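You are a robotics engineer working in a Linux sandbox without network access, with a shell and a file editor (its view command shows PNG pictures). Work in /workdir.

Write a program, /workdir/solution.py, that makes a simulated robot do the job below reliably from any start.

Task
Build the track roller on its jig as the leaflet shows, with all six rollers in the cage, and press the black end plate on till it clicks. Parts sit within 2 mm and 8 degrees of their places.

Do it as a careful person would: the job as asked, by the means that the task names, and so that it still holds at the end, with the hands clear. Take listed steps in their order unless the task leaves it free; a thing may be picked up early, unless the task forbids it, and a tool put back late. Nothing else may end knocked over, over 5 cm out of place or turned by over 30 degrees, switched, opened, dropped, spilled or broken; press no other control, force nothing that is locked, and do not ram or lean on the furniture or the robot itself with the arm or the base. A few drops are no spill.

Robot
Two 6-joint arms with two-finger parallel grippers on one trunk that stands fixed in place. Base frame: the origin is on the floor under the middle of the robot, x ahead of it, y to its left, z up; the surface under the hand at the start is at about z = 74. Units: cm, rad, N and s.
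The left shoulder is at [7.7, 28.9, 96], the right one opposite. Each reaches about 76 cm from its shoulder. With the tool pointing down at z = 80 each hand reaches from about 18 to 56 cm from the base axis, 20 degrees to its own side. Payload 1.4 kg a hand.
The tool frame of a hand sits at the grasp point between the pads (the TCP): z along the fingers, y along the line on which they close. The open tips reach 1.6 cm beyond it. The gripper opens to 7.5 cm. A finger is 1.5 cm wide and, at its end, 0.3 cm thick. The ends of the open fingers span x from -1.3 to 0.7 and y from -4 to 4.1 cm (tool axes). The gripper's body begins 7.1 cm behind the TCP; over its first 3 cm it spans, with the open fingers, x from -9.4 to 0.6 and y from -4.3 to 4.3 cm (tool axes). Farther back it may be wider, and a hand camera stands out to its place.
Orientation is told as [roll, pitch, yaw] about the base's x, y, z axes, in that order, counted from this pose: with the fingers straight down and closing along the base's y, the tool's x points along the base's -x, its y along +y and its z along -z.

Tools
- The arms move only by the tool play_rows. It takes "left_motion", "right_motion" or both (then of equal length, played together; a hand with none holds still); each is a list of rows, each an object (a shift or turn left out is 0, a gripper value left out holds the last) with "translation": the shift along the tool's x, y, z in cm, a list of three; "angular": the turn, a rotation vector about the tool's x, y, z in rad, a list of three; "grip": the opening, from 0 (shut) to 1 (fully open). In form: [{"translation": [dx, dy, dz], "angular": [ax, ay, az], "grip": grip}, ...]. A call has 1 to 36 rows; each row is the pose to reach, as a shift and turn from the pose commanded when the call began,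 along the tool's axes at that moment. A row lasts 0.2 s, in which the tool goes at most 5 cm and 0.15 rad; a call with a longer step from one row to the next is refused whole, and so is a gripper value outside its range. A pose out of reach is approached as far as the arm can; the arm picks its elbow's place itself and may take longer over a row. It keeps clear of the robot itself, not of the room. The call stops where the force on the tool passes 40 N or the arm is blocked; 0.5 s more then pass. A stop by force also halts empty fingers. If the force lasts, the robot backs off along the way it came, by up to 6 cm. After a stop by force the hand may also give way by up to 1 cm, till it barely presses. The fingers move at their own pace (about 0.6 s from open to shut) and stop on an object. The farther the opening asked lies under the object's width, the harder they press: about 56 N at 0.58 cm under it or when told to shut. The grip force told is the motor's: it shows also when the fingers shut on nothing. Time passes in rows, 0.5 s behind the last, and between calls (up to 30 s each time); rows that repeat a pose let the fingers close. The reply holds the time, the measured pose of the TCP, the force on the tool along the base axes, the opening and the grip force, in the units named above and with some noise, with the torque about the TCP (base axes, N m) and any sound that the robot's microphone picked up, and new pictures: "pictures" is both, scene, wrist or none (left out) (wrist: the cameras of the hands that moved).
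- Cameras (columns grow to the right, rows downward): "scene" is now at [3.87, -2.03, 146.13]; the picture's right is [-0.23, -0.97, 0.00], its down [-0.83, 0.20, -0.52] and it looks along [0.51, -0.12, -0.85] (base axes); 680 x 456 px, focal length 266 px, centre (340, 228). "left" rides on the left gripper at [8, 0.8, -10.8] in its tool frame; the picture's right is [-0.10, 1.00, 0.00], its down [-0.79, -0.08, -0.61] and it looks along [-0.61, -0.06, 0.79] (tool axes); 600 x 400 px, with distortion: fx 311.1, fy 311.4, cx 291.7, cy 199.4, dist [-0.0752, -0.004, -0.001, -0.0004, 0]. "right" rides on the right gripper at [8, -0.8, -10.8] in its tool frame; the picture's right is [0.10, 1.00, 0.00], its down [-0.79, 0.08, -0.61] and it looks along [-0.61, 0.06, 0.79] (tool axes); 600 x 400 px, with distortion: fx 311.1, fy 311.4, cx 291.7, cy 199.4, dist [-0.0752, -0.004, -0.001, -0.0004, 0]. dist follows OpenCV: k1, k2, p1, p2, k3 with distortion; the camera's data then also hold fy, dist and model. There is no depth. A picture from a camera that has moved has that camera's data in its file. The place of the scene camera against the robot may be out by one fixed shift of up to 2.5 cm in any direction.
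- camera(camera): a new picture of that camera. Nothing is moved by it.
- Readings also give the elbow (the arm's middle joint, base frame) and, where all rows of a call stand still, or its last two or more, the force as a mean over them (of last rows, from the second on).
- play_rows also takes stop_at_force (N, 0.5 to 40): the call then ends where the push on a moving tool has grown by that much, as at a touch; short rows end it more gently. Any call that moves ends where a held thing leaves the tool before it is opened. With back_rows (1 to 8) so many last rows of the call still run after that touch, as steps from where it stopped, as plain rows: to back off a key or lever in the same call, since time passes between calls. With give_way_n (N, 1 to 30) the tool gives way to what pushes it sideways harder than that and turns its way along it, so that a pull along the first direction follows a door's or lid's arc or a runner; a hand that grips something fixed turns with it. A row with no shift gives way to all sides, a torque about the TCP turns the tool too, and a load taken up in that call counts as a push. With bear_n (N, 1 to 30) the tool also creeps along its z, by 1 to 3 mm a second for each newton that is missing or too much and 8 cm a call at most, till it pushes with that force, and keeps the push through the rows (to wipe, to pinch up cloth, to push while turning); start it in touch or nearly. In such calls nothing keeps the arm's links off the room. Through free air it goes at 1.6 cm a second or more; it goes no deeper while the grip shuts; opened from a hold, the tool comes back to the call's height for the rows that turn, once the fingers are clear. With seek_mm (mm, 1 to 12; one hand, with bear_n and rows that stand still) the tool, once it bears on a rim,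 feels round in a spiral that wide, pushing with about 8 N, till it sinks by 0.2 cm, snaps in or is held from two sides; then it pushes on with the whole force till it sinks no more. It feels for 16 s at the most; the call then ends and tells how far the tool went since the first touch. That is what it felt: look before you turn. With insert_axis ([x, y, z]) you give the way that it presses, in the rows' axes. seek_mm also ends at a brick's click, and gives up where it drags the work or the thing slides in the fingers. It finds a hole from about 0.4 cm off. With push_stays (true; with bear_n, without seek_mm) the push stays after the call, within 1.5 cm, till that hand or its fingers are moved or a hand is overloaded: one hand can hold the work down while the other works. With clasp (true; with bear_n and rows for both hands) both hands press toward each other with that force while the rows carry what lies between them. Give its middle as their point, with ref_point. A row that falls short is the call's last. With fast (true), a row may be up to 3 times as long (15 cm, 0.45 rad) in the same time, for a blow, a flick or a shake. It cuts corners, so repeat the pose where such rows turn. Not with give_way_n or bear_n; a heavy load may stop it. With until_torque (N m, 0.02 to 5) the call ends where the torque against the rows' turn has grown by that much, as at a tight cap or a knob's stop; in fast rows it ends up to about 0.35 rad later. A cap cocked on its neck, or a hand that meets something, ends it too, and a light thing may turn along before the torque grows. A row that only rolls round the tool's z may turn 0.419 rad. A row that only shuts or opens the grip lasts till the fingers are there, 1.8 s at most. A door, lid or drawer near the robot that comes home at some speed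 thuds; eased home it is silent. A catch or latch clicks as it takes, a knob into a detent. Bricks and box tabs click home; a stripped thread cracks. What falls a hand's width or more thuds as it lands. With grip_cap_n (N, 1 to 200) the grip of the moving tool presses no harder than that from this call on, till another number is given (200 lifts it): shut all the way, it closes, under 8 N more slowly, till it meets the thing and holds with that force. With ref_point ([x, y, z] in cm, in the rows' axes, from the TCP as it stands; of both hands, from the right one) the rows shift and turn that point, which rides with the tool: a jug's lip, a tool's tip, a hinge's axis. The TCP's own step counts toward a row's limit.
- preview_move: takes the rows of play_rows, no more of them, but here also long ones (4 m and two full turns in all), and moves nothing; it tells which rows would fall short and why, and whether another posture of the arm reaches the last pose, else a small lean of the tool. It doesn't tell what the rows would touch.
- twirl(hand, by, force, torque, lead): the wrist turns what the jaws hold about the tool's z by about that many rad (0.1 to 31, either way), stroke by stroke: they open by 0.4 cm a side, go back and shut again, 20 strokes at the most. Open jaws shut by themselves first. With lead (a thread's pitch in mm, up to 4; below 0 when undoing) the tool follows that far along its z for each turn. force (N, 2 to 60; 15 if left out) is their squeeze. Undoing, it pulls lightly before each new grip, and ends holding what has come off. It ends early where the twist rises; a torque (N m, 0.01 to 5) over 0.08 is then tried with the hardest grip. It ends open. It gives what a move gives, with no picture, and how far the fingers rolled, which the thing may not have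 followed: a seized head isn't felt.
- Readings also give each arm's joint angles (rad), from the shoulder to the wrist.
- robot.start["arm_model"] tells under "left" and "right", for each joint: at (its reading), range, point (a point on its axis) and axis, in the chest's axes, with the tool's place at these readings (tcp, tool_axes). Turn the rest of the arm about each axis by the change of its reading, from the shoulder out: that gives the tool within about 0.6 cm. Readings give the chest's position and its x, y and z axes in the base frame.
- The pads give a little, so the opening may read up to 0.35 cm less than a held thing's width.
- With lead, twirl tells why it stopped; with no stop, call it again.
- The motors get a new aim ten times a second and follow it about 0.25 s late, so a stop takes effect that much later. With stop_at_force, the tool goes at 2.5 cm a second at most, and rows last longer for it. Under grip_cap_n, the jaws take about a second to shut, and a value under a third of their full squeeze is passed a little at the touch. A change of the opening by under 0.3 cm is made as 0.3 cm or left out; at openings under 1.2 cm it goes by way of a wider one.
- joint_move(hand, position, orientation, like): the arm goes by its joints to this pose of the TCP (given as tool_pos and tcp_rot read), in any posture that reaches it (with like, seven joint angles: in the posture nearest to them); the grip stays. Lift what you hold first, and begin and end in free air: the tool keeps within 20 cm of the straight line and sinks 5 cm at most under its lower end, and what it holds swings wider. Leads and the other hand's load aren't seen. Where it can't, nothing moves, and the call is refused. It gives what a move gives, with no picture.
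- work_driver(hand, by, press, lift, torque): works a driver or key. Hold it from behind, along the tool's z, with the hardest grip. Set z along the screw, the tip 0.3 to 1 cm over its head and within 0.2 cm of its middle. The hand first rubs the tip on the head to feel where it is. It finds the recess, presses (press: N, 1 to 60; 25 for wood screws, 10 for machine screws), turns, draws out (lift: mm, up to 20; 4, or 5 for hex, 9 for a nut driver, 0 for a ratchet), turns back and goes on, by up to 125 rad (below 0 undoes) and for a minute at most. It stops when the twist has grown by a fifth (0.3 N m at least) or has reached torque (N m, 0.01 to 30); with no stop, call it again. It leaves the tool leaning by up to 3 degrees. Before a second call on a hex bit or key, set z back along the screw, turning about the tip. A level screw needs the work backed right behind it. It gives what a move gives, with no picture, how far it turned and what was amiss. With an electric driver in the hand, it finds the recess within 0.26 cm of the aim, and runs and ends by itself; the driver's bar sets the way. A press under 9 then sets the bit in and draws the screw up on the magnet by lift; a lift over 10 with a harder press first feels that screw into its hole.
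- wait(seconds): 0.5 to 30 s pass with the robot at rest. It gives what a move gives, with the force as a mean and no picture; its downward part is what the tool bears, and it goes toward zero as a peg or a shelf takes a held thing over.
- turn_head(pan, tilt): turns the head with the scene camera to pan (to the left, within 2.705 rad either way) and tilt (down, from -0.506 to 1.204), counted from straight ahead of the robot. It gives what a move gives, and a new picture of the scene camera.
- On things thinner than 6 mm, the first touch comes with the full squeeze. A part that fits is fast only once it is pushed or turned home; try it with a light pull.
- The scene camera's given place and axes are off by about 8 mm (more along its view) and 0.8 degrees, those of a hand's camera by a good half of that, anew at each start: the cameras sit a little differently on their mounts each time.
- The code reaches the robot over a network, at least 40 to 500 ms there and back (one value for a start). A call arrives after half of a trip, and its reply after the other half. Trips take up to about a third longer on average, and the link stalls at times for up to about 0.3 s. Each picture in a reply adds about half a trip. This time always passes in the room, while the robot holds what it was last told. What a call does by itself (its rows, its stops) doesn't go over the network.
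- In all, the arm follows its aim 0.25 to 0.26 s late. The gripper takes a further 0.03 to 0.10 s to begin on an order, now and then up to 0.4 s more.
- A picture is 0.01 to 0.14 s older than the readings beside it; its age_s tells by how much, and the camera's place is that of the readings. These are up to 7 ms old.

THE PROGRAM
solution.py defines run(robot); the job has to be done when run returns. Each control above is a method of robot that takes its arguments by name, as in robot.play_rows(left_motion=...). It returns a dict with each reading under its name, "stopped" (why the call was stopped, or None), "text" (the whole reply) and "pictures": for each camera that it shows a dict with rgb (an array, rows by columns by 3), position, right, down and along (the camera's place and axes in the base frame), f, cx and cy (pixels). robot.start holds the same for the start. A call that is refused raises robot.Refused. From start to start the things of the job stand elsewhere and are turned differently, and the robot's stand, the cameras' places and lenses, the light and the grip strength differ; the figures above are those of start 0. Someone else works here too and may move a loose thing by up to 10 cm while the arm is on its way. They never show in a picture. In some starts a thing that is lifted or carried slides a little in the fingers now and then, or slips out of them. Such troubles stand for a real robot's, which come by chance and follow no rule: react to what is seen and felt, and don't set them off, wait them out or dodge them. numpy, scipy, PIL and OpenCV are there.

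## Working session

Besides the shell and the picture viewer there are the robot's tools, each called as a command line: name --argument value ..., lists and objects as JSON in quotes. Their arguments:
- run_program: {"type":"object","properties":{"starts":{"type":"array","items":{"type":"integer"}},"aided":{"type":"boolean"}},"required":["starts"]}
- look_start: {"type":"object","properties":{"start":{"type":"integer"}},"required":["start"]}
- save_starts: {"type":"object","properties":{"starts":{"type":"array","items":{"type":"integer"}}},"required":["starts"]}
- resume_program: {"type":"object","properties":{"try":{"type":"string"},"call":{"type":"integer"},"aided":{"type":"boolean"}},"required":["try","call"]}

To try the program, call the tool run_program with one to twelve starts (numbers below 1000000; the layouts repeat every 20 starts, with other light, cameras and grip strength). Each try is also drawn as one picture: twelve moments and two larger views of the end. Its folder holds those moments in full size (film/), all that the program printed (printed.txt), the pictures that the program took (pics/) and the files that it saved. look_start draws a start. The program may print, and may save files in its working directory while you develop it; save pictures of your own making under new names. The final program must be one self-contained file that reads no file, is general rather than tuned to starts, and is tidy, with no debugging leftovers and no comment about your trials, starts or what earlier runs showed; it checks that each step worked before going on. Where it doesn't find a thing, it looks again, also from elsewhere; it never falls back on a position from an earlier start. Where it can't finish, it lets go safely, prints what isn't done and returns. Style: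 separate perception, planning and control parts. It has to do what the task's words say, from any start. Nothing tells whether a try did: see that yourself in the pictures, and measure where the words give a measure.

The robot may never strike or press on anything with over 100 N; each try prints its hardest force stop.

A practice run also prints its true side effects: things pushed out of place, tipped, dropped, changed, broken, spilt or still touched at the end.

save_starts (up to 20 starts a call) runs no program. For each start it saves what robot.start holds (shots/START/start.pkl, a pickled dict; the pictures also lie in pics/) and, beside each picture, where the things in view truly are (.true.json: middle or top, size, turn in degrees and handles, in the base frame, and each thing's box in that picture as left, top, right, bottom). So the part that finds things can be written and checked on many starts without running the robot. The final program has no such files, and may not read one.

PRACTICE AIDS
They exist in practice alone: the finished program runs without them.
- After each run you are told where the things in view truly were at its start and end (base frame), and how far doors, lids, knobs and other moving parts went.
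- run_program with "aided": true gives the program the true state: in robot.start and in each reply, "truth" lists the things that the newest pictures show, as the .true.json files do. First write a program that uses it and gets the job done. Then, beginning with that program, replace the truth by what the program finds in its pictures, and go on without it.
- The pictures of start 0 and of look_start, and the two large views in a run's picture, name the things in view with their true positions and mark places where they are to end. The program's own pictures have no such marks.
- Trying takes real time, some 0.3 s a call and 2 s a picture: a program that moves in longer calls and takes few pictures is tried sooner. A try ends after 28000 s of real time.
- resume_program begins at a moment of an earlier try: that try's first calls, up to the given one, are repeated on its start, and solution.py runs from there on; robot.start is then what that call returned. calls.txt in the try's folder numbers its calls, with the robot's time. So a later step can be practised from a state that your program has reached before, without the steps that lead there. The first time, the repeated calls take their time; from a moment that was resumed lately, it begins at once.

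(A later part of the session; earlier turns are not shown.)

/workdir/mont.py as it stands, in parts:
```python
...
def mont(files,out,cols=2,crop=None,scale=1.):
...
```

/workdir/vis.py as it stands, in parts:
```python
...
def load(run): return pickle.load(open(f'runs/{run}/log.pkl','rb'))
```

View /workdir/a.png

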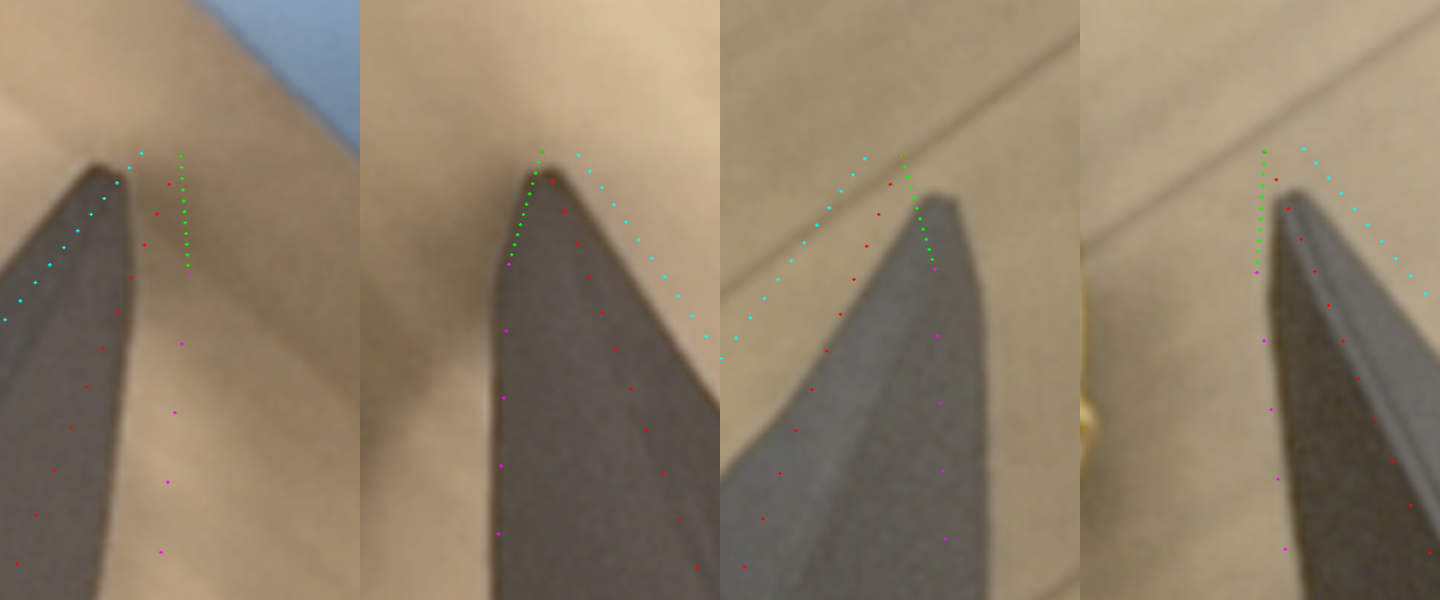

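```bash
cd /workdir && ls -la && cat base.py && cat vis.py && cat mont.py && cat lay.py
```

```text
total 6660
drwxr-xr-x  6 agent agent    4096 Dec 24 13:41 .
drwxr-xr-x 22 root  root     4096 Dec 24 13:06 ..
-rw-r--r--  1 agent agent  139144 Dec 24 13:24 F.pkl
-rw-r--r--  1 agent agent   13674 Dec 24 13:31 F2.pkl
-rw-r--r--  1 agent agent  450882 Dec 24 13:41 a.png
-rw-r--r--  1 agent agent     611 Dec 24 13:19 an1.py
-rw-r--r--  1 agent agent    3004 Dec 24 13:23 an2.py
-rw-r--r--  1 agent agent    2189 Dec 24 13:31 an3.py
-rw-r--r--  1 agent agent     625 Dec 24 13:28 an4.py
-rw-r--r--  1 agent agent    2975 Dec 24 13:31 an5.py
-rw-r--r--  1 agent agent     883 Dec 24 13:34 an6.py
-rw-r--r--  1 agent agent    2279 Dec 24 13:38 an7.py
-rw-r--r--  1 agent agent     743 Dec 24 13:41 an8.py
-rw-r--r--  1 agent agent  872660 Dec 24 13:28 b.png
-rw-r--r--  1 agent agent    3193 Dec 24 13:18 base.py
-rw-r--r--  1 agent agent 1200670 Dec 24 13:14 c.png
-rw-r--r--  1 agent agent    1145 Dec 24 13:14 e1.py
-rw-r--r--  1 agent agent     694 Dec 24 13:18 e2.py
-rw-r--r--  1 agent agent    1954 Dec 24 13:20 e3.py
-rw-r--r--  1 agent agent    1551 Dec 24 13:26 e4.py
-rw-r--r--  1 agent agent    1000 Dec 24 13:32 e5.py
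-rw-r--r--  1 agent agent     657 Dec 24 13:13 lay.py
-rw-r--r--  1 agent agent 2424000 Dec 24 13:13 m0.png
-rw-r--r--  1 agent agent 1599963 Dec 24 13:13 m1.png
-rw-r--r--  1 agent agent     516 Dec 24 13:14 mont.py
drwxr-xr-x  2 agent agent    4096 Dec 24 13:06 pics
drwxr-xr-x 10 agent agent    4096 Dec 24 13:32 runs
drwxr-xr-x 22 agent agent    4096 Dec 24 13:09 shots
-rw-r--r--  1 agent agent    4193 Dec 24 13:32 solution.py
drwxr-xr-x  3 agent agent    4096 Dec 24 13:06 start0
-rw-r--r--  1 agent agent    3060 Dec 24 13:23 vis.py
import numpy as np, cv2, pickle
from scipy.spatial.transform import Rotation as Rot
np.set_printoptions(precision=3,suppress=True,linewidth=160)
R0=np.diag([-1.,1,-1])
def rot(r=0,p=0,y=0): return Rot.from_euler('xyz',[r,p,y]).as_matrix()@R0
def rz(a): return Rot.from_euler('z',a).as_matrix()
def ex(v): return cv2.Rodrigues(np.asarray(v,float))[0]
def lg(R): return Rot.from_matrix(R).as_rotvec()
J6=[0,1,3,4,5,6]
class Kin:
    def __init__(s,start,side):
        m=start['arm_model'][side]; c=np.array(start['chest position'],float)
        s.q0=np.array(m['at'])[J6]; s.pt=np.array(m['point'])[J6]+c; a=np.array(m['axis'])[J6]; s.ax=a/np.linalg.norm(a,axis=1)[:,None]
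        s.p0=np.array(m['tcp'])+c; U,_,V=np.linalg.svd(np.array(m['tool_axes']).T); s.R0=U@V; s.rng=np.array(m['range'])[J6]
    def fk(s,q,jac=False):
        R=np.eye(3);t=np.zeros(3);P=[];A=[]
        for i in range(6):
            P.append(R@s.pt[i]+t);A.append(R@s.ax[i])
            r=ex(s.ax[i]*(q[i]-s.q0[i])); t=t+R@(s.pt[i]-r@s.pt[i]); R=R@r
        p=R@s.p0+t
        if jac:
            A=np.array(A);P=np.array(P)
            return p,R@s.R0,np.vstack([np.cross(A,p-P).T,A.T])
        return p,R@s.R0
    def ik(s,p,R,q):
        q=np.array(q,float)
        for i in range(40):
            a,B,J=s.fk(q,True); e=np.r_[p-a,lg(R@B.T)]
            if np.abs(e).max()<1e-6: break
            d=np.linalg.solve(J,e); q+=d*min(1,0.3/np.abs(d).max())
        return q
class Log:
    def __init__(s,robot): s.r=robot; s.start=robot.start; s.log=[('start',{},robot.start)]; s.Refused=robot.Refused; s.tag=None
    def __getattr__(s,n):
        def f(**kw):
            d=getattr(s.r,n)(**kw); d['tag']=s.tag; s.log.append((n,kw,d)); return d
        return f
    def save(s): pickle.dump(s.log,open('log.pkl','wb'))
class Arm:
    def __init__(s,robot,side):
        s.r=robot; s.side=side; s.k=Kin(robot.start,side); s.read(robot.start); s.cp=s.p.copy(); s.cR=s.R.copy(); s.grip=1.0; s.cq=s.k.ik(s.cp,s.cR,s.q)
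    def read(s,d):
        s.d=d; s.p=np.array(d[s.side+'_tool_pos'],float); s.R=rot(*d[s.side+'_tcp_rot']); s.w=d[s.side+'_width']; s.F=np.array(d[s.side+'_contact_force']); s.q=np.array(d[s.side+'_joint angles'])[J6]
    def play(s,poses,grip=None,pic=False,**kw):
        if grip is not None: s.grip=grip
        rows=[dict(translation=list(map(float,s.cR.T@(p-s.cp))),angular=list(map(float,lg(s.cR.T@R))),grip=s.grip) for p,R in poses]
        d=s.r.play_rows(**{s.side+'_motion':rows},**({'pictures':'wrist'} if pic else {}),**kw)
        s.cp,s.cR=poses[-1]; s.cq=s.k.ik(s.cp,s.cR,s.cq); d['cq']=s.cq.copy(); d['side']=s.side
        s.read(d); return d
    def go(s,p,R=None,grip=None,pic=False,step=3.,astep=0.12,hold=1,**kw):
        R=s.cR if R is None else R; p=np.array(p,float); rv=lg(s.cR.T@R)
        n=max(1,int(np.ceil(max(np.linalg.norm(p-s.cp)/step,np.linalg.norm(rv)/astep))))
        return s.play([(s.cp+(p-s.cp)*min(1,i/n),s.cR@ex(rv*min(1,i/n))) for i in range(1,n+1+hold)],grip,pic,**kw)
    def goq(s,qs,**kw): return s.play([s.k.fk(q) for q in qs],**kw)
def tool(yaw,tilt): return rz(yaw)@rot(0,-tilt,0)
def run(robot):
    r=Log(robot)
    try: main(r)
    finally: r.save()
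import numpy as np, cv2, pickle
from base import *
from scipy.ndimage import map_coordinates, gaussian_filter1d
class Cam:
    def __init__(s,pic):
        s.rgb=pic['rgb']; s.img=pic['rgb'].astype(np.float32)
        s.f=np.array([pic['f'],pic.get('fy',pic['f'])]); s.c=np.array([pic['cx'],pic['cy']])+OFF
        s.dist=np.array(pic.get('dist',np.zeros(5)),float)
        U,_,V=np.linalg.svd(np.c_[pic['right'],pic['down'],pic['along']]); s.R=U@V; s.p=np.array(pic['position'],float)
        s.K=np.array([[s.f[0],0,s.c[0]],[0,s.f[1],s.c[1]],[0,0,1]])
    def pix(s,X):
        z=np.maximum(X[...,2],1e-3); x=X[...,0]/z;y=X[...,1]/z; r=np.minimum(x*x+y*y,2.5); k1,k2,p1,p2,k3=s.dist
        g=1+r*(k1+r*(k2+r*k3))
        return np.stack([x*g+2*p1*x*y+p2*(r+2*x*x),y*g+p1*(r+2*y*y)+2*p2*x*y],-1)*s.f+s.c
    def proj(s,X,R=None,p=None):
        return s.pix((np.asarray(X,float)-(s.p if p is None else p))@(s.R if R is None else R))
    def ray(s,uv):
        uv=np.asarray(uv,float); n=cv2.undistortPointsIter(uv.reshape(-1,1,2),s.K,s.dist,None,None,(3,20,1e-9)).reshape(uv.shape)
        return np.concatenate([n,np.ones(n.shape[:-1]+(1,))],-1)
    def plane(s,uv,z):
        d=s.ray(uv)@s.R.T; return s.p+d*((z-s.p[2])/d[...,2:])
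OFF=-0.5
def samp(ch,uv):
    m=uv.astype(np.float32).reshape(-1,uv.shape[-2],2) if uv.ndim>2 else uv.astype(np.float32)[None]
    o=cv2.remap(ch,m[...,0],m[...,1],cv2.INTER_CUBIC,borderMode=cv2.BORDER_REPLICATE)
    return o.reshape(uv.shape[:-1]+ch.shape[2:])
def find(ch,uv,n,rng,pol):
    t=np.arange(-rng-2,rng+2.01,0.5); pr=samp(ch,uv[:,None]+n[:,None]*t[None,:,None])
    g=gaussian_filter1d(pr,1.4,axis=1,order=1)*2
    if g.ndim==3: g=np.linalg.norm(g,axis=2)
    else: g=np.where(pol[:,None]==0,np.abs(g),g*pol[:,None])
    k=np.argmax(g[:,4:-4],1)+4; i=np.arange(len(k)); a,b,c=g[i,k-1],g[i,k],g[i,k+1]
    ok=(b>=a)&(b>=c); off=t[k]+0.25*(a-c)/np.minimum(a-2*b+c,-1e-6)
    h,w=ch.shape[:2]; e=uv+n*off[:,None]; ok&=(e[:,0]>3)&(e[:,0]<w-4)&(e[:,1]>3)&(e[:,1]<h-4)
    return off,np.where(ok,b,0)
def circle(r,z,n=48,a0=0,a1=2*np.pi):
    a=a0+(np.arange(n)+0.5)/n*(a1-a0); e=np.c_[np.cos(a),np.sin(a),0*a]
    return e*r+[0,0,z],np.c_[-e[:,1],e[:,0],0*a],e
def normals(cam,P,T,E,R=None,p=None):
    uv=cam.proj(P,R,p); t=cam.proj(P+0.01*T,R,p)-uv; t/=np.linalg.norm(t,axis=1)[:,None]+1e-12; n=np.c_[t[:,1],-t[:,0]]
    s=np.sign(((cam.proj(P+0.01*E,R,p)-uv)*n).sum(1)); return uv,n*s[:,None]
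def draw(cam,uvs,box,sc=4,cols=((255,0,0),(0,255,0),(255,0,255),(0,255,255),(255,255,0)),gain=1):
    x0,y0,x1,y1=[int(v) for v in box]
    M=np.array([[sc,0,-sc*x0],[0,sc,-sc*y0]],float)
    im=cv2.warpAffine((255*(cam.rgb/255.)**(1/gain)).astype(np.uint8),M,(int((x1-x0)*sc),int((y1-y0)*sc)),flags=cv2.INTER_CUBIC)
    for k,uv in enumerate(uvs):
        for u in np.reshape(uv,(-1,2)):
            if np.all(np.abs(u)<5000): cv2.circle(im,(int(round((u[0]-x0)*sc*16)),int(round((u[1]-y0)*sc*16))),16,cols[k%len(cols)],-1,cv2.LINE_AA,4)
    return im
def load(run): return pickle.load(open(f'runs/{run}/log.pkl','rb'))
import sys
from PIL import Image
def mont(files,out,cols=2,crop=None,scale=1.):
    ims=[Image.open(f).convert('RGB') if isinstance(f,str) else Image.fromarray(f) for f in files]
    if crop: ims=[i.crop(crop) for i in ims]
    ims=[i.resize((int(i.width*scale),int(i.height*scale)),Image.LANCZOS) for i in ims]
    w=max(i.width for i in ims);h=max(i.height for i in ims)
    W=Image.new('RGB',(w*cols,h*((len(ims)+cols-1)//cols)))
    for k,i in enumerate(ims): W.paste(i,(w*(k%cols),h*(k//cols)))
    W.save(out)
import json,glob,pickle
for s in range(20):
    th={}
    for c in ('scene','right','left'):
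        for t in json.load(open(f'shots/{s}/pics/000_{c}.true.json'))['things']:
            th[(t['name'],tuple(t['centre']))]=t
    d=pickle.load(open(f'shots/{s}/start.pkl','rb'))
    print('==',s,d['left_tool_pos'],d['right_tool_pos'],d['head pan, tilt'],d['chest position'])
    for k in sorted(th):
        t=th[k]
        if 'hose' in k[0] or 'type' in k[0]: continue
        print('  ',t['name'],t['centre'],t['size'],t['yaw'],t['tilt'],t['foot_top_z'], {a:b for a,b in t.items() if a not in('name','centre','size','yaw','tilt','foot_top_z','box')} or '')
```

View /workdir/start0/pics/000_scene.png

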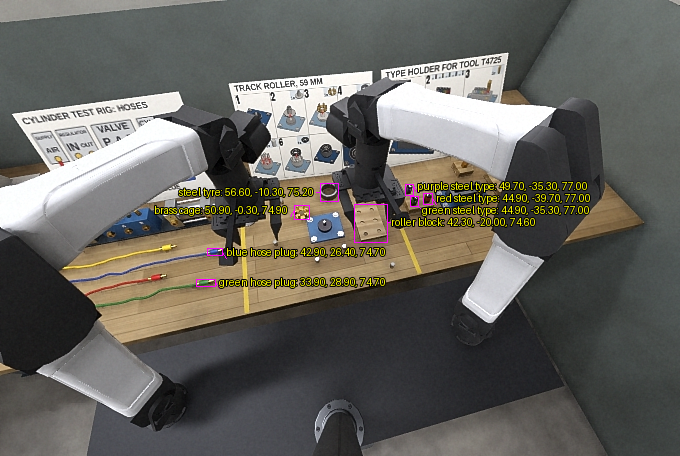

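```bash
cd /workdir && cat an5.py an3.py an8.py e3.py e5.py && python3 -c "
import pickle
d=pickle.load(open('shots/0/start.pkl','rb'))
print(d['arm_model']); print({k:v for k,v in d['pictures']['left'].items() if k!='rgb'}); print({k:v for k,v in d['pictures']['scene'].items() if k!='rgb'})"
```

```text
from vis import *
from mont import mont
g0,F=pickle.load(open('F.pkl','rb')); V=[]
for run in ('006_start2','006_start22'):
    for n,k,d in load(run)[1:]:
        if d['tag'] in('jig','jig2'): V.append((run,d,Cam(d['pictures'][d['side']])))
def model(g,cp):
    a,b,rb,hb,wx,wy,rw,zw,th,gr=g; s=np.linspace(-0.92,0.92,30); P=[];T=[];E=[];pol=[];kind=[]
    for e,t,u,v in (((1,0,0),(0,1,0),a,b),((-1,0,0),(0,1,0),a,b),((0,1,0),(1,0,0),b,a),((0,-1,0),(1,0,0),b,a)):
        e=np.array(e,float);t=np.array(t,float); near=cp@e>u
        P.append(e*(u+gr*near)+np.outer(s*v,t)); T.append(np.tile(t,(30,1))); E.append(np.tile(e,(30,1))); kind+=[0]*30
    p,t,e=circle(rb,0,60); far=((p-cp)*e).sum(1)>0; p[far,2]=hb; P.append(p);T.append(t);E.append(e); kind+=[1]*60
    for sx in(-1,1):
        for sy in (-1,1):
            p,t,e=circle(rw,0,24); p=p+[sx*wx,sy*wy,0]; far=((p-cp)*e).sum(1)>0; p[far,2]=zw; P.append(p);T.append(t);E.append(e); kind+=[2]*24
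    return np.vstack(P),np.vstack(T),np.vstack(E),np.array(kind)
def meas(cam,R,p,g,rng):
    ch=cam.img[...,2]-0.62*cam.img[...,0]
    P,T,E,k=model(g,p); pol=np.where(k==1,1,-1); uv,n=normals(cam,P,T,E,R,p); off,st=find(ch,uv,n,rng,pol)
    o2,s2=find(cam.img[...,0].copy(),uv,n,rng,pol); off=np.where(k==2,o2,off); st=np.where(k==2,s2,st)
    e=uv+n*off[:,None]; sg=np.where(k==0,-1,1)[:,None]
    ins=samp(cam.img,e+n*sg*2.5); out=samp(cam.img,e-n*sg*3)
    ok=(st>5)&(ins[:,2]>1.3*ins[:,0])&(np.where(k==0,out.sum(1)>70,True))
    return e,n,ok,k
def lin(cam,R,p,g,e,n):
    P=model(g,p)[0]; r=((cam.proj(P,R,p)-e)*n).sum(1)
    G=np.stack([((cam.proj(P+d,R,p)-e)*n).sum(1)-r for d in np.eye(3)*1e-4],1)/1e-4
    Jg=np.stack([((cam.proj(model(g+d,p)[0],R,p)-e)*n).sum(1)-r for d in np.eye(len(g))*1e-5],1)/1e-5
    return r,np.c_[np.cross(P,G),G],Jg
def step(R,p,x): D=ex(-x[:3]); return D@R,D@(p-x[3:])
sc=0.885
g=np.array([5.2*sc,5.866*sc,2.455*sc,1.35*sc,3.55,4.15,0.95,0.1,0.8,0]); S=[[f[0],f[1]*sc] for f in F]
for it,rng in enumerate((4,4,3,2,2,2,2,2)):
    H=np.eye(len(g))*1e-3; H[0,0]=1e9; b=np.zeros(len(g)); B=[]; allr=[]
    for (run,d,c),(R,p) in zip(V,S):
        e,n,ok,k=meas(c,R,p,g,rng); r,J,Jg=lin(c,R,p,g,e,n); w=ok/(1+(r/(0.2*rng))**2); allr.append(np.c_[r,k][ok])
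        A=np.linalg.inv(J.T@(J*w[:,None])); C=J.T@(Jg*w[:,None]); u=J.T@(w*r)
        H+=Jg.T@(Jg*w[:,None])-C.T@A@C; b+=Jg.T@(w*r)-C.T@A@u; B.append((A,C,u))
    dg=-np.linalg.solve(H,b); g=g+dg
    S=[step(R,p,-A@(u+C@dg)) for (R,p),(A,C,u) in zip(S,B)]
    allr=np.vstack(allr); print(g,[np.round(np.median(np.abs(allr[allr[:,1]==k,0])),2) for k in range(3)])
dd=[]
for (run,d,c),(R,p) in zip(V,S):
    e,n,ok,k=meas(c,R,p,g,2); r,J,Jg=lin(c,R,p,g,e,n); o=[]
    for m in (k==0,k<2,k==2):
        w=m*ok/(1+(r/0.4)**2); x=-np.linalg.solve(J.T@(J*w[:,None]),J.T@(w*r)); o.append(np.r_[np.degrees(x[:3]),10*x[3:]])
    dd.append(o)
print(np.median(np.abs(dd),0)*1.48)
pickle.dump((g,[(R,p/0.9) for R,p in S]),open('F2.pkl','wb'))
from vis import *
from scipy.optimize import least_squares
g,F=pickle.load(open('F2.pkl','rb')); V=[]
for run in ('006_start2','006_start22'):
    L=load(run)
    for n,k,d in L[1:]:
        if d['tag'] in('jig','jig2'): V.append((run,d,Cam(d['pictures'][d['side']]),L[0][2]))
def grav(K,q):
    R=np.eye(3);t=np.zeros(3);P=[];A=[]
    for i in range(6):
        P.append(R@K.pt[i]+t);A.append(R@K.ax[i]); r=ex(K.ax[i]*(q[i]-K.q0[i])); t=t+R@(K.pt[i]-r@K.pt[i]); R=R@r
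    p=R@K.p0+t; Rt=R@K.R0
    M=[(1,1.4,(P[1]+P[2])/2),(2,0.9,P[2]*0.4+P[3]*0.6),(3,0.4,P[4]),(4,0.4,P[5]),(5,0.7,p+Rt@[-3.5,0,-9])]
    return np.array([sum(m*9.81*np.cross(c-P[i],[0,0,-1])@A[i]/100 for j,m,c in M if j>=i) for i in range(6)])
for run in ('006_start2','006_start22'):
  for side in ('right','left'):
    I=[i for i,v in enumerate(V) if v[0]==run and v[1]['side']==side]; K=Kin(V[I[0]][3],side); D=[]
    for i in I:
        d=V[i][1]; c=V[i][2]; tp=np.array(d[side+'_tool_pos']); Rt=rot(*d[side+'_tcp_rot']); q=K.ik(tp,Rt,np.array(d[side+'_joint angles'])[J6])
        D.append((q,K.fk(q,True)[2],tp,Rt,c,F[i][0],F[i][1],grav(K,q),d['cq']-q))
    for name,use in (('off',[1,0,0,0]),('off+grav',[1,1,0,0]),('off+grav+lag',[1,1,1,0])):
        def f(x):
            o=[]
            for q,J,tp,Rt,c,R,p,tau,lag in D:
                e=J@(x[:6]*use[0]+x[6:12]*tau*use[1]+x[12:18]*np.tanh(lag/0.005)*use[2])+use[3]*x[28:34]
                dR=ex(e[3:]); Rc=dR@Rt@ex(x[18:21])@Rt.T@c.R; pc=tp+e[:3]+dR@(c.p-tp+Rt@x[21:24])
                Rm=R; pm=p*(0.9+x[24])+[32.3+x[25],x[26],74.8]
                ee=Rc@Rm.T
                o.append(np.r_[lg(ee)*570,(pc+ee@(-p*(0.9+x[24]))-[32.3+x[25],x[26],74.8])*10])
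            return np.r_[np.concatenate(o),x[:18]*5,x[18:21]*60,x[21:24]*1.5,x[24:27]*[0,0.01,0.01],x[27],x[28:31]*0.1,x[31:34]*5]
        r=least_squares(f,np.zeros(34)); x=r.x; res=r.fun[:6*len(D)].reshape(-1,6)
        print(run,side,name,'rms(0.1deg,mm)',np.round(res.std(0),1),'scale %.4f'%(0.9+x[24]))
        print('    off',np.round(x[:6]*1000),'grav',np.round(x[6:12]*1000,1),'lag',np.round(x[12:18]*1000,1),'cam',np.round(np.degrees(x[18:21]),1),np.round(x[21:24],2),np.round(x[25:27],2))
from vis import *
from mont import mont
def getp(run,side,k):
    D=[d for n,_,d in load(run)[1:] if d.get('pictures') and side in d['pictures']]; return D[k]
out=[]
for run,side,k in (('007_start2','right',5),('007_start2','left',5)):
    d=getp(run,side,k); c=Cam(d['pictures'][side]); R=rot(*d[side+'_tcp_rot']); p=np.array(d[side+'_tool_pos']); w=d[side+'_width']
    print(np.round(R.T@(c.p-p),2),R.T@c.R)
    for s in (-1,1):
        y=s*w/2; segs=[((0.6,y,1.6),(0.6,y,-3)),((0.6,y,1.6),(-0.5,y,1.6)),((-0.5,y,1.6),(-4.8,y,-2.7)),((0.6,y+s*0.3,1.6),(0.6,y+s*0.75,-0.9))]
        U=[c.proj(np.linspace(a,b,12)@R.T+p) for a,b in segs]; u=U[0][0]
        out.append(draw(c,U,(u[0]-30,u[1]-25,u[0]+30,u[1]+75),6,gain=2))
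mont(out,'a.png',4)
def reach(A,p,R):
    side=1 if A.side=='left' else -1
    W=p+R@np.array([-4.45,0,-16.6]); r=W[:2]-A.k.pt[0][:2]; a=np.r_[r/np.linalg.norm(r),0]; n=np.cross([0,0,1],a)
    a5=np.cross(R[:,2],n); a5/=np.linalg.norm(a5); P4=W+7.4*np.cross(a5,n)
    S=np.r_[A.k.pt[0][:2]+2*a[:2],96]
    D=np.linalg.norm(P4-S)
    if D>50.5 or D<15: return False
    try: q=A.k.ik(p,R,A.cq)
    except Exception: return False
    return bool(np.all(q>A.k.rng[:,0]+0.08) and np.all(q<A.k.rng[:,1]-0.08))
def view(A,X,dist,yaw,tilt,u=0,v=-0.3):
    R=tool(yaw,tilt); s=1 if A.side=='left' else -1
    C=np.array([[-0.1*s,1,0],[-0.79,-0.08*s,-0.61],[-0.61,-0.06*s,0.79]]).T
    d=C@np.array([u,v,1]); d/=np.linalg.norm(d)
    return np.array(X)-R@(np.array([8,0.8*s,-10.8])+d*dist),R
def settle(A,pic=True):
    q0=A.cq.copy(); amp=np.array([0.015,0.035,0.03,0.025,0.022,0.028])
    return A.goq([q0+amp*(1-i/20)*np.cos(i*np.pi/2) for i in range(21)],pic=pic)
def main(r):
    blk=JIG
    rng=np.random.default_rng(1)
    R=Arm(r,'right'); L=Arm(r,'left')
    park={'left':[25,45,100],'right':[25,-45,100]}
    for A in (R,L): A.go(park[A.side],tool(0,0))
    r.tag='scene'; r.turn_head(pan=0,tilt=1.1)
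    X=np.r_[JIG,75]
    for A in (R,L):
        n=0; s=1 if A.side=='left' else -1
        az=np.arctan2(X[1]-30*s,X[0]-6)
        while n<18:
            yaw=az+rng.uniform(-1.7,1.7); tilt=rng.uniform(-0.5,0.6); dist=rng.uniform(17,32)
            p,Rm=view(A,X,dist,yaw,tilt,rng.uniform(-0.3,0.3),rng.uniform(-0.35,-0.25))
            cam=p+Rm@[8,0,-10.8]
            if p[2]<81.5 or cam[2]<86 or p[0]>X[0]+10 or not reach(A,p,Rm): continue
            r.tag='move'
            if not all(reach(A,A.cp+(p-A.cp)*t,A.cR@ex(t*lg(A.cR.T@Rm))) for t in (0.25,0.5,0.75)): continue
            r.tag='jig'; d=A.go(p,Rm,pic=True,hold=2); n+=1
            if n%6==0: r.tag='jig2'; settle(A)
        r.tag='move'; A.go(A.cp+[0,0,5],tool(az*0.5,0.2)); A.go(park[A.side],tool(0,0))
def main(r):
    A=Arm(r,'right'); rng=np.random.default_rng(0)
    A.go([34,-1.5,88],tool(0.7,0.15)); A.go([37.5,1.5,82],tool(0.7,0.15))
    q0=A.cq.copy(); ds=np.array([8,28,17,16,14,19])/1000; dk=np.array([4,20,10,8,10,14])/1000
    def osc(q,per,a0,a1,n,sg):
        return [q+ds*sg*(a0+(a1-a0)*i/n)*np.cos(2*np.pi*i/per) for i in range(n)]+[q,q]
    alt=np.array([1,1,-1,1,1,1]); one=np.ones(6)
    P={'A':lambda q:osc(q,4,1.5,0.6,32,alt),'B':lambda q:osc(q,2,2.2,0.6,32,alt*np.array([1,1,1,1,.8,.8])),'C':lambda q:osc(q,3,1.8,0.6,32,alt),
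       'D':lambda q:osc(q,4,1.6,0.4,12,alt),'E':lambda q:[q-alt*(ds+0.02)]*2+[q-alt*0.02+alt*(0.02+dk)*t for t in (0.3,0.6,0.8,0.9,1,1)],
       'F':lambda q:osc(q,2,2.2,0.6,12,alt*np.array([1,1,1,1,.8,.8]))}
    for k,f in P.items():
        for i in range(9):
            q=q0+rng.uniform(-1,1,6)*0.006
            r.tag=k
            try: A.goq([q]+f(q),pic=True)
            except r.Refused as e: print(k,e); break
            r.log[-1][2]['goal']=q
{'left': {'at': [0.58556, 0.34488, 0.0, 1.47236, 1.32732, 1.56207, 0.56828], 'range': [[-2.58309, 3.01942], [-1.53589, 2.05949], [0.0, 0.0], [0.03491, 3.05433], [-1.53589, 1.53589], [0.03491, 3.10669], [-2.05949, 2.05949]], 'point': [[6.0, 30.0, -4.09], [7.67, 28.89, 0.0], [7.67, 28.89, 0.0], [15.1, 23.96, 24.85], [36.12, 10.02, 24.69], [39.4, 7.85, 17.28], [36.08, 10.01, 13.76]], 'axis': [[0.0, 0.0, -1.0], [0.5527, 0.8334, 0.0], [0.0, 0.0, 0.0], [0.5527, 0.8334, 0.0], [0.5527, 0.8334, 0.0], [0.8334, -0.5527, -0.0028], [0.0071, 0.0057, 1.0]], 'slides': [False, False, False, False, False, False, False], 'tcp': [31.59, 10.02, 0.69], 'tool_axes': [[-0.9998, 0.0173, 0.007], [0.0173, 0.9998, -0.0058], [-0.0071, -0.0057, -1.0]]}, 'right': {'at': [0.49201, 0.18937, 0.0, 1.67063, 1.27863, 1.55823, 0.48031], 'range': [[-2.58309, 3.01942], [-1.53589, 2.05949], [0.0, 0.0], [0.03491, 3.05433], [-1.53589, 1.53589], [0.03491, 3.10669], [-2.05949, 2.05949]], 'point': [[6.0, -30.0, -4.09], [7.76, -29.05, 0.0], [7.76, -29.05, 0.0], [12.14, -26.7, 25.93], [34.35, -14.8, 24.69], [37.85, -12.93, 17.31], [34.36, -14.75, 13.76]], 'axis': [[0.0, 0.0, 1.0], [-0.4725, 0.8814, 0.0], [0.0, 0.0, 0.0], [-0.4725, 0.8814, 0.0], [-0.4725, 0.8814, 0.0], [-0.8813, -0.4725, -0.0031], [-0.0033, 0.0126, -0.9999]], 'slides': [False, False, False, False, False, False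, False], 'tcp': [29.91, -14.64, 0.68], 'tool_axes': [[-0.9999, -0.0117, 0.0031], [-0.0117, 0.9999, 0.0126], [-0.0033, 0.0126, -0.9999]]}}
{'position': array([ 23.75,  10.89, 107.62]), 'right': array([ 0.1144,  0.9934, -0.0068]), 'down': array([ 0.7901, -0.0868,  0.6069]), 'along': array([ 0.6023, -0.0748, -0.7948]), 'f': 311.1, 'cx': 291.7, 'cy': 199.4, 'fy': 311.4, 'dist': array([-0.0752, -0.004 , -0.001 , -0.0004,  0.    ]), 'model': 'radial', 'age_s': 0.051}
{'position': array([  3.87,  -2.03, 146.13]), 'right': array([-0.2336, -0.9723,  0.    ]), 'down': array([-0.8278,  0.1988, -0.5246]), 'along': array([ 0.5101, -0.1225, -0.8513]), 'f': 265.7, 'cx': 340.0, 'cy': 228.0, 'age_s': 0.045}
```

```bash
cd /workdir && python3 lay.py | head -60; ls runs runs/*
```

```text
== 0 [31.59, 10.01, 96.68] [29.92, -14.65, 96.69] [-0.236, 1.019] [0.0, -0.0, 96.0]
   bearing roller [26.9, -22.4, 75.0] [1.2, 1.2, 2.0] -19.0 0 [74.0, 76.0] 
   bearing roller [33.3, -2.2, 75.0] [1.2, 1.2, 2.0] -107.0 0 [74.0, 76.0] 
   bearing roller [35.5, -10.6, 75.0] [1.2, 1.2, 2.0] -127.0 0 [74.0, 76.0] 
   bearing roller [41.4, 8.9, 75.0] [1.2, 1.2, 2.0] -5.0 0 [74.0, 76.0] 
   bearing roller [56.3, 5.4, 75.0] [1.2, 1.2, 2.0] 36.0 0 [74.0, 76.0] 
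   bearing roller [60.7, -29.3, 75.0] [1.2, 1.2, 2.0] 150.0 0 [74.0, 76.0] 
   black end plate [54.2, -20.5, 74.4] [5.2, 5.2, 0.8] 48.0 0 [74.0, 74.8] 
   brass cage [50.9, -0.3, 74.9] [4.5, 4.5, 1.8] -179.0 0 [74.0, 75.8] 
   flanged inner race [52.4, 16.5, 75.8] [5.2, 5.2, 3.7] -125.0 0 [74.0, 77.7] 
   roller block [42.3, -20.0, 74.6] [8.0, 11.6, 1.2] -90.0 0 [74.0, 75.2] 
   steel tyre [56.6, -10.3, 75.2] [5.9, 5.9, 2.4] 2.0 0 [74.0, 76.3] 
== 1 [31.44, 10.26, 96.75] [29.79, -15.03, 99.55] [-0.243, 0.97] [-0.01, 0.0, 95.98]
   bearing roller [28.4, 15.5, 75.0] [1.2, 1.2, 2.0] -64.0 0 [74.0, 76.0] 
   bearing roller [33.4, -10.2, 75.0] [1.2, 1.2, 2.0] -81.0 0 [74.0, 76.0] 
   bearing roller [41.2, 7.7, 75.0] [1.2, 1.2, 2.0] -9.0 0 [74.0, 76.0] 
   bearing roller [50.3, -22.9, 75.0] [1.2, 1.2, 2.0] -50.0 0 [74.0, 76.0] 
   bearing roller [51.0, -3.3, 75.0] [1.2, 1.2, 2.0] 135.0 0 [74.0, 76.0] 
   bearing roller [54.6, -2.2, 75.0] [1.2, 1.2, 2.0] 38.0 0 [74.0, 76.0] 
   black end plate [29.9, -19.7, 74.4] [5.2, 5.2, 0.8] -41.0 0 [74.0, 74.8] 
   brass cage [52.5, -11.0, 74.9] [4.5, 4.5, 1.8] 32.0 0 [74.0, 75.8] 
   flanged inner race [32.2, 5.3, 75.8] [5.2, 5.2, 3.7] -36.0 0 [74.0, 77.7] 
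   roller block [42.3, -15.0, 74.6] [8.0, 11.6, 1.2] -90.0 0 [74.0, 75.2] 
   steel tyre [47.8, 15.3, 75.2] [5.9, 5.9, 2.4] -150.0 0 [74.0, 76.3] 
== 2 [27.51, 44.81, 102.02] [25.13, -47.45, 101.07] [-0.059, 1.143] [0.01, 0.01, 95.99]
   bearing roller [38.8, 5.4, 74.6] [1.2, 1.2, 2.0] -12.0 90 [73.9, 75.3] 
   bearing roller [40.1, -20.6, 75.0] [1.2, 1.2, 2.0] 65.0 0 [74.0, 76.0] 
   bearing roller [44.1, -23.7, 75.0] [1.2, 1.2, 2.0] 18.0 0 [74.0, 76.0] 
   bearing roller [45.8, -12.5, 75.0] [1.2, 1.2, 2.0] 32.0 0 [74.0, 76.0] 
   bearing roller [46.6, -4.9, 75.0] [1.2, 1.2, 2.0] 47.0 0 [74.0, 76.0] 
   bearing roller [50.3, 5.2, 75.0] [1.2, 1.2, 2.0] -9.0 0 [74.0, 76.0] 
   black end plate [44.7, 1.2, 74.4] [5.2, 5.2, 0.8] -108.0 0 [74.0, 74.8] 
   brass cage [27.1, 9.2, 74.9] [4.5, 4.5, 1.8] 0.0 0 [74.0, 75.8] 
   flanged inner race [23.1, -4.2, 75.8] [5.2, 5.2, 3.7] 9.0 0 [74.0, 77.7] 
   steel tyre [43.6, 14.6, 75.2] [5.9, 5.9, 2.4] -7.0 0 [74.0, 76.3] 
== 3 [33.41, 20.98, 96.64] [26.91, -2.63, 96.75] [-0.023, 1.176] [-0.0, 0.0, 96.0]
   bearing roller [25.8, -16.9, 75.0] [1.2, 1.2, 2.0] -141.0 0 [74.0, 76.0] 
   bearing roller [26.7, 1.7, 75.0] [1.2, 1.2, 2.0] 40.0 0 [74.0, 76.0] 
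   bearing roller [28.4, -12.7, 74.6] [1.2, 1.2, 2.0] 80.0 90 [73.9, 75.3] 
   bearing roller [29.2, 18.7, 75.0] [1.2, 1.2, 2.0] -102.0 0 [74.0, 76.0] 
   bearing roller [37.5, 12.4, 75.0] [1.2, 1.2, 2.0] -9.0 0 [74.0, 76.0] 
   bearing roller [44.1, 11.5, 75.0] [1.2, 1.2, 2.0] -61.0 0 [74.0, 76.0] 
   black end plate [23.1, 10.8, 74.4] [5.2, 5.2, 0.8] 65.0 0 [74.0, 74.8] 
   brass cage [18.5, 1.7, 74.9] [4.5, 4.5, 1.8] 23.0 0 [74.0, 75.8] 
   flanged inner race [33.6, 6.6, 75.8] [5.2, 5.2, 3.7] -96.0 0 [74.0, 77.7] 
   roller block [36.7, -12.9, 74.6] [8.0, 11.6, 1.2] -79.0 0 [74.0, 75.2] 
   steel tyre [38.4, 19.1, 75.2] [5.9, 5.9, 2.4] 153.0 0 [74.0, 76.3] 
== 4 [26.91, 5.3, 99.26] [30.95, -24.44, 102.34] [-0.281, 1.127] [-0.01, -0.01, 96.01]
   bearing roller [24.6, 0.1, 75.0] [1.2, 1.2, 2.0] -124.0 0 [74.0, 76.0] 
   bearing roller [32.1, -27.2, 75.0] [1.2, 1.2, 2.0] -135.0 0 [74.0, 76.0] 
   bearing roller [46.1, -20.5, 75.0] [1.2, 1.2, 2.0] 173.0 0 [74.0, 76.0] 
   bearing roller [50.4, -0.2, 75.0] [1.2, 1.2, 2.0] 174.0 0 [74.0, 76.0] 
   bearing roller [51.2, -17.0, 75.0] [1.2, 1.2, 2.0] 131.0 0 [74.0, 76.0] 
   black end plate [45.3, -13.0, 74.4] [5.2, 5.2, 0.8] -12.0 0 [74.0, 74.8] 
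   brass cage [42.4, 4.7, 74.9] [4.5, 4.5, 1.8] 153.0 0 [74.0, 75.8] 
   flanged inner race [44.1, -28.2, 75.8] [5.2, 5.2, 3.7] -156.0 0 [74.0, 77.7] 
   roller block [32.3, -20.0, 74.6] [8.0, 11.6, 1.2] -90.0 0 [74.0, 75.2] 
   steel tyre [33.3, 3.5, 75.2] [5.9, 5.9, 2.4] 74.0 0 [74.0, 76.3] 
== 5 [29.6, 26.23, 96.58] [29.52, -40.92, 96.32] [0.375, 1.002] [-0.02, -0.01, 96.0]
   bearing roller [26.1, 7.1, 75.0] [1.2, 1.2, 2.0] -175.0 0 [74.0, 76.0] 
runs:
002_start1
003_start2
004_start2
005_start2
006_start2
006_start22
007_start2
008_start2

runs/002_start1:
pics

runs/003_start2:
calls.txt
film
film.png
pics
printed.txt
solution.py

runs/004_start2:
calls.txt
film
film.png
pics
printed.txt
solution.py

runs/005_start2:
calls.txt
film
film.png
log.pkl
pics
printed.txt
solution.py

runs/006_start2:
calls.txt
film
film.png
log.pkl
pics
printed.txt
solution.py

runs/006_start22:
calls.txt
film
film.png
log.pkl
pics
printed.txt
solution.py

runs/007_start2:
calls.txt
film
film.png
log.pkl
pics
printed.txt
solution.py

runs/008_start2:
calls.txt
film
film.png
log.pkl
pics
printed.txt
solution.pyTraceback (most recent call last):
  File "/workdir/lay.py", line 12, in <module>
    print('  ',t['name'],t['centre'],t['size'],t['yaw'],t['tilt'],t['foot_top_z'], {a:b for a,b in t.items() if a not in('name','centre','size','yaw','tilt','foot_top_z','box')} or '')
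    ~~~~~^^^^^^^^^^^^^^^^^^^^^^^^^^^^^^^^^^^^^^^^^^^^^^^^^^^^^^^^^^^^^^^^^^^^^^^^^^^^^^^^^^^^^^^^^^^^^^^^^^^^^^^^^^^^^^^^^^^^^^^^^^^^^^^^^^^^^^^^^^^^^^^^^^^^^^^^^^^^^^^^^^^^^^^^^^^^^^^
BrokenPipeError: [Errno 32] Broken pipe
```

```bash
cd /workdir && python3 - <<'E'
from vis import *
from mont import mont
L=load('007_start2')
ims=[d['pictures'][d['side']]['rgb'] for n,k,d in L[1:] if d.get('tag')=='parts' and d.get('pictures')]
print(len(ims))
mont(ims[:9],'a.png',3)
L=load('006_start2')
im=[d['pictures']['scene']['rgb'] for n,k,d in L[1:] if d.get('tag')=='scene'][0]
mont([im],'b.png',1,scale=2)
E
```

```text
12
```

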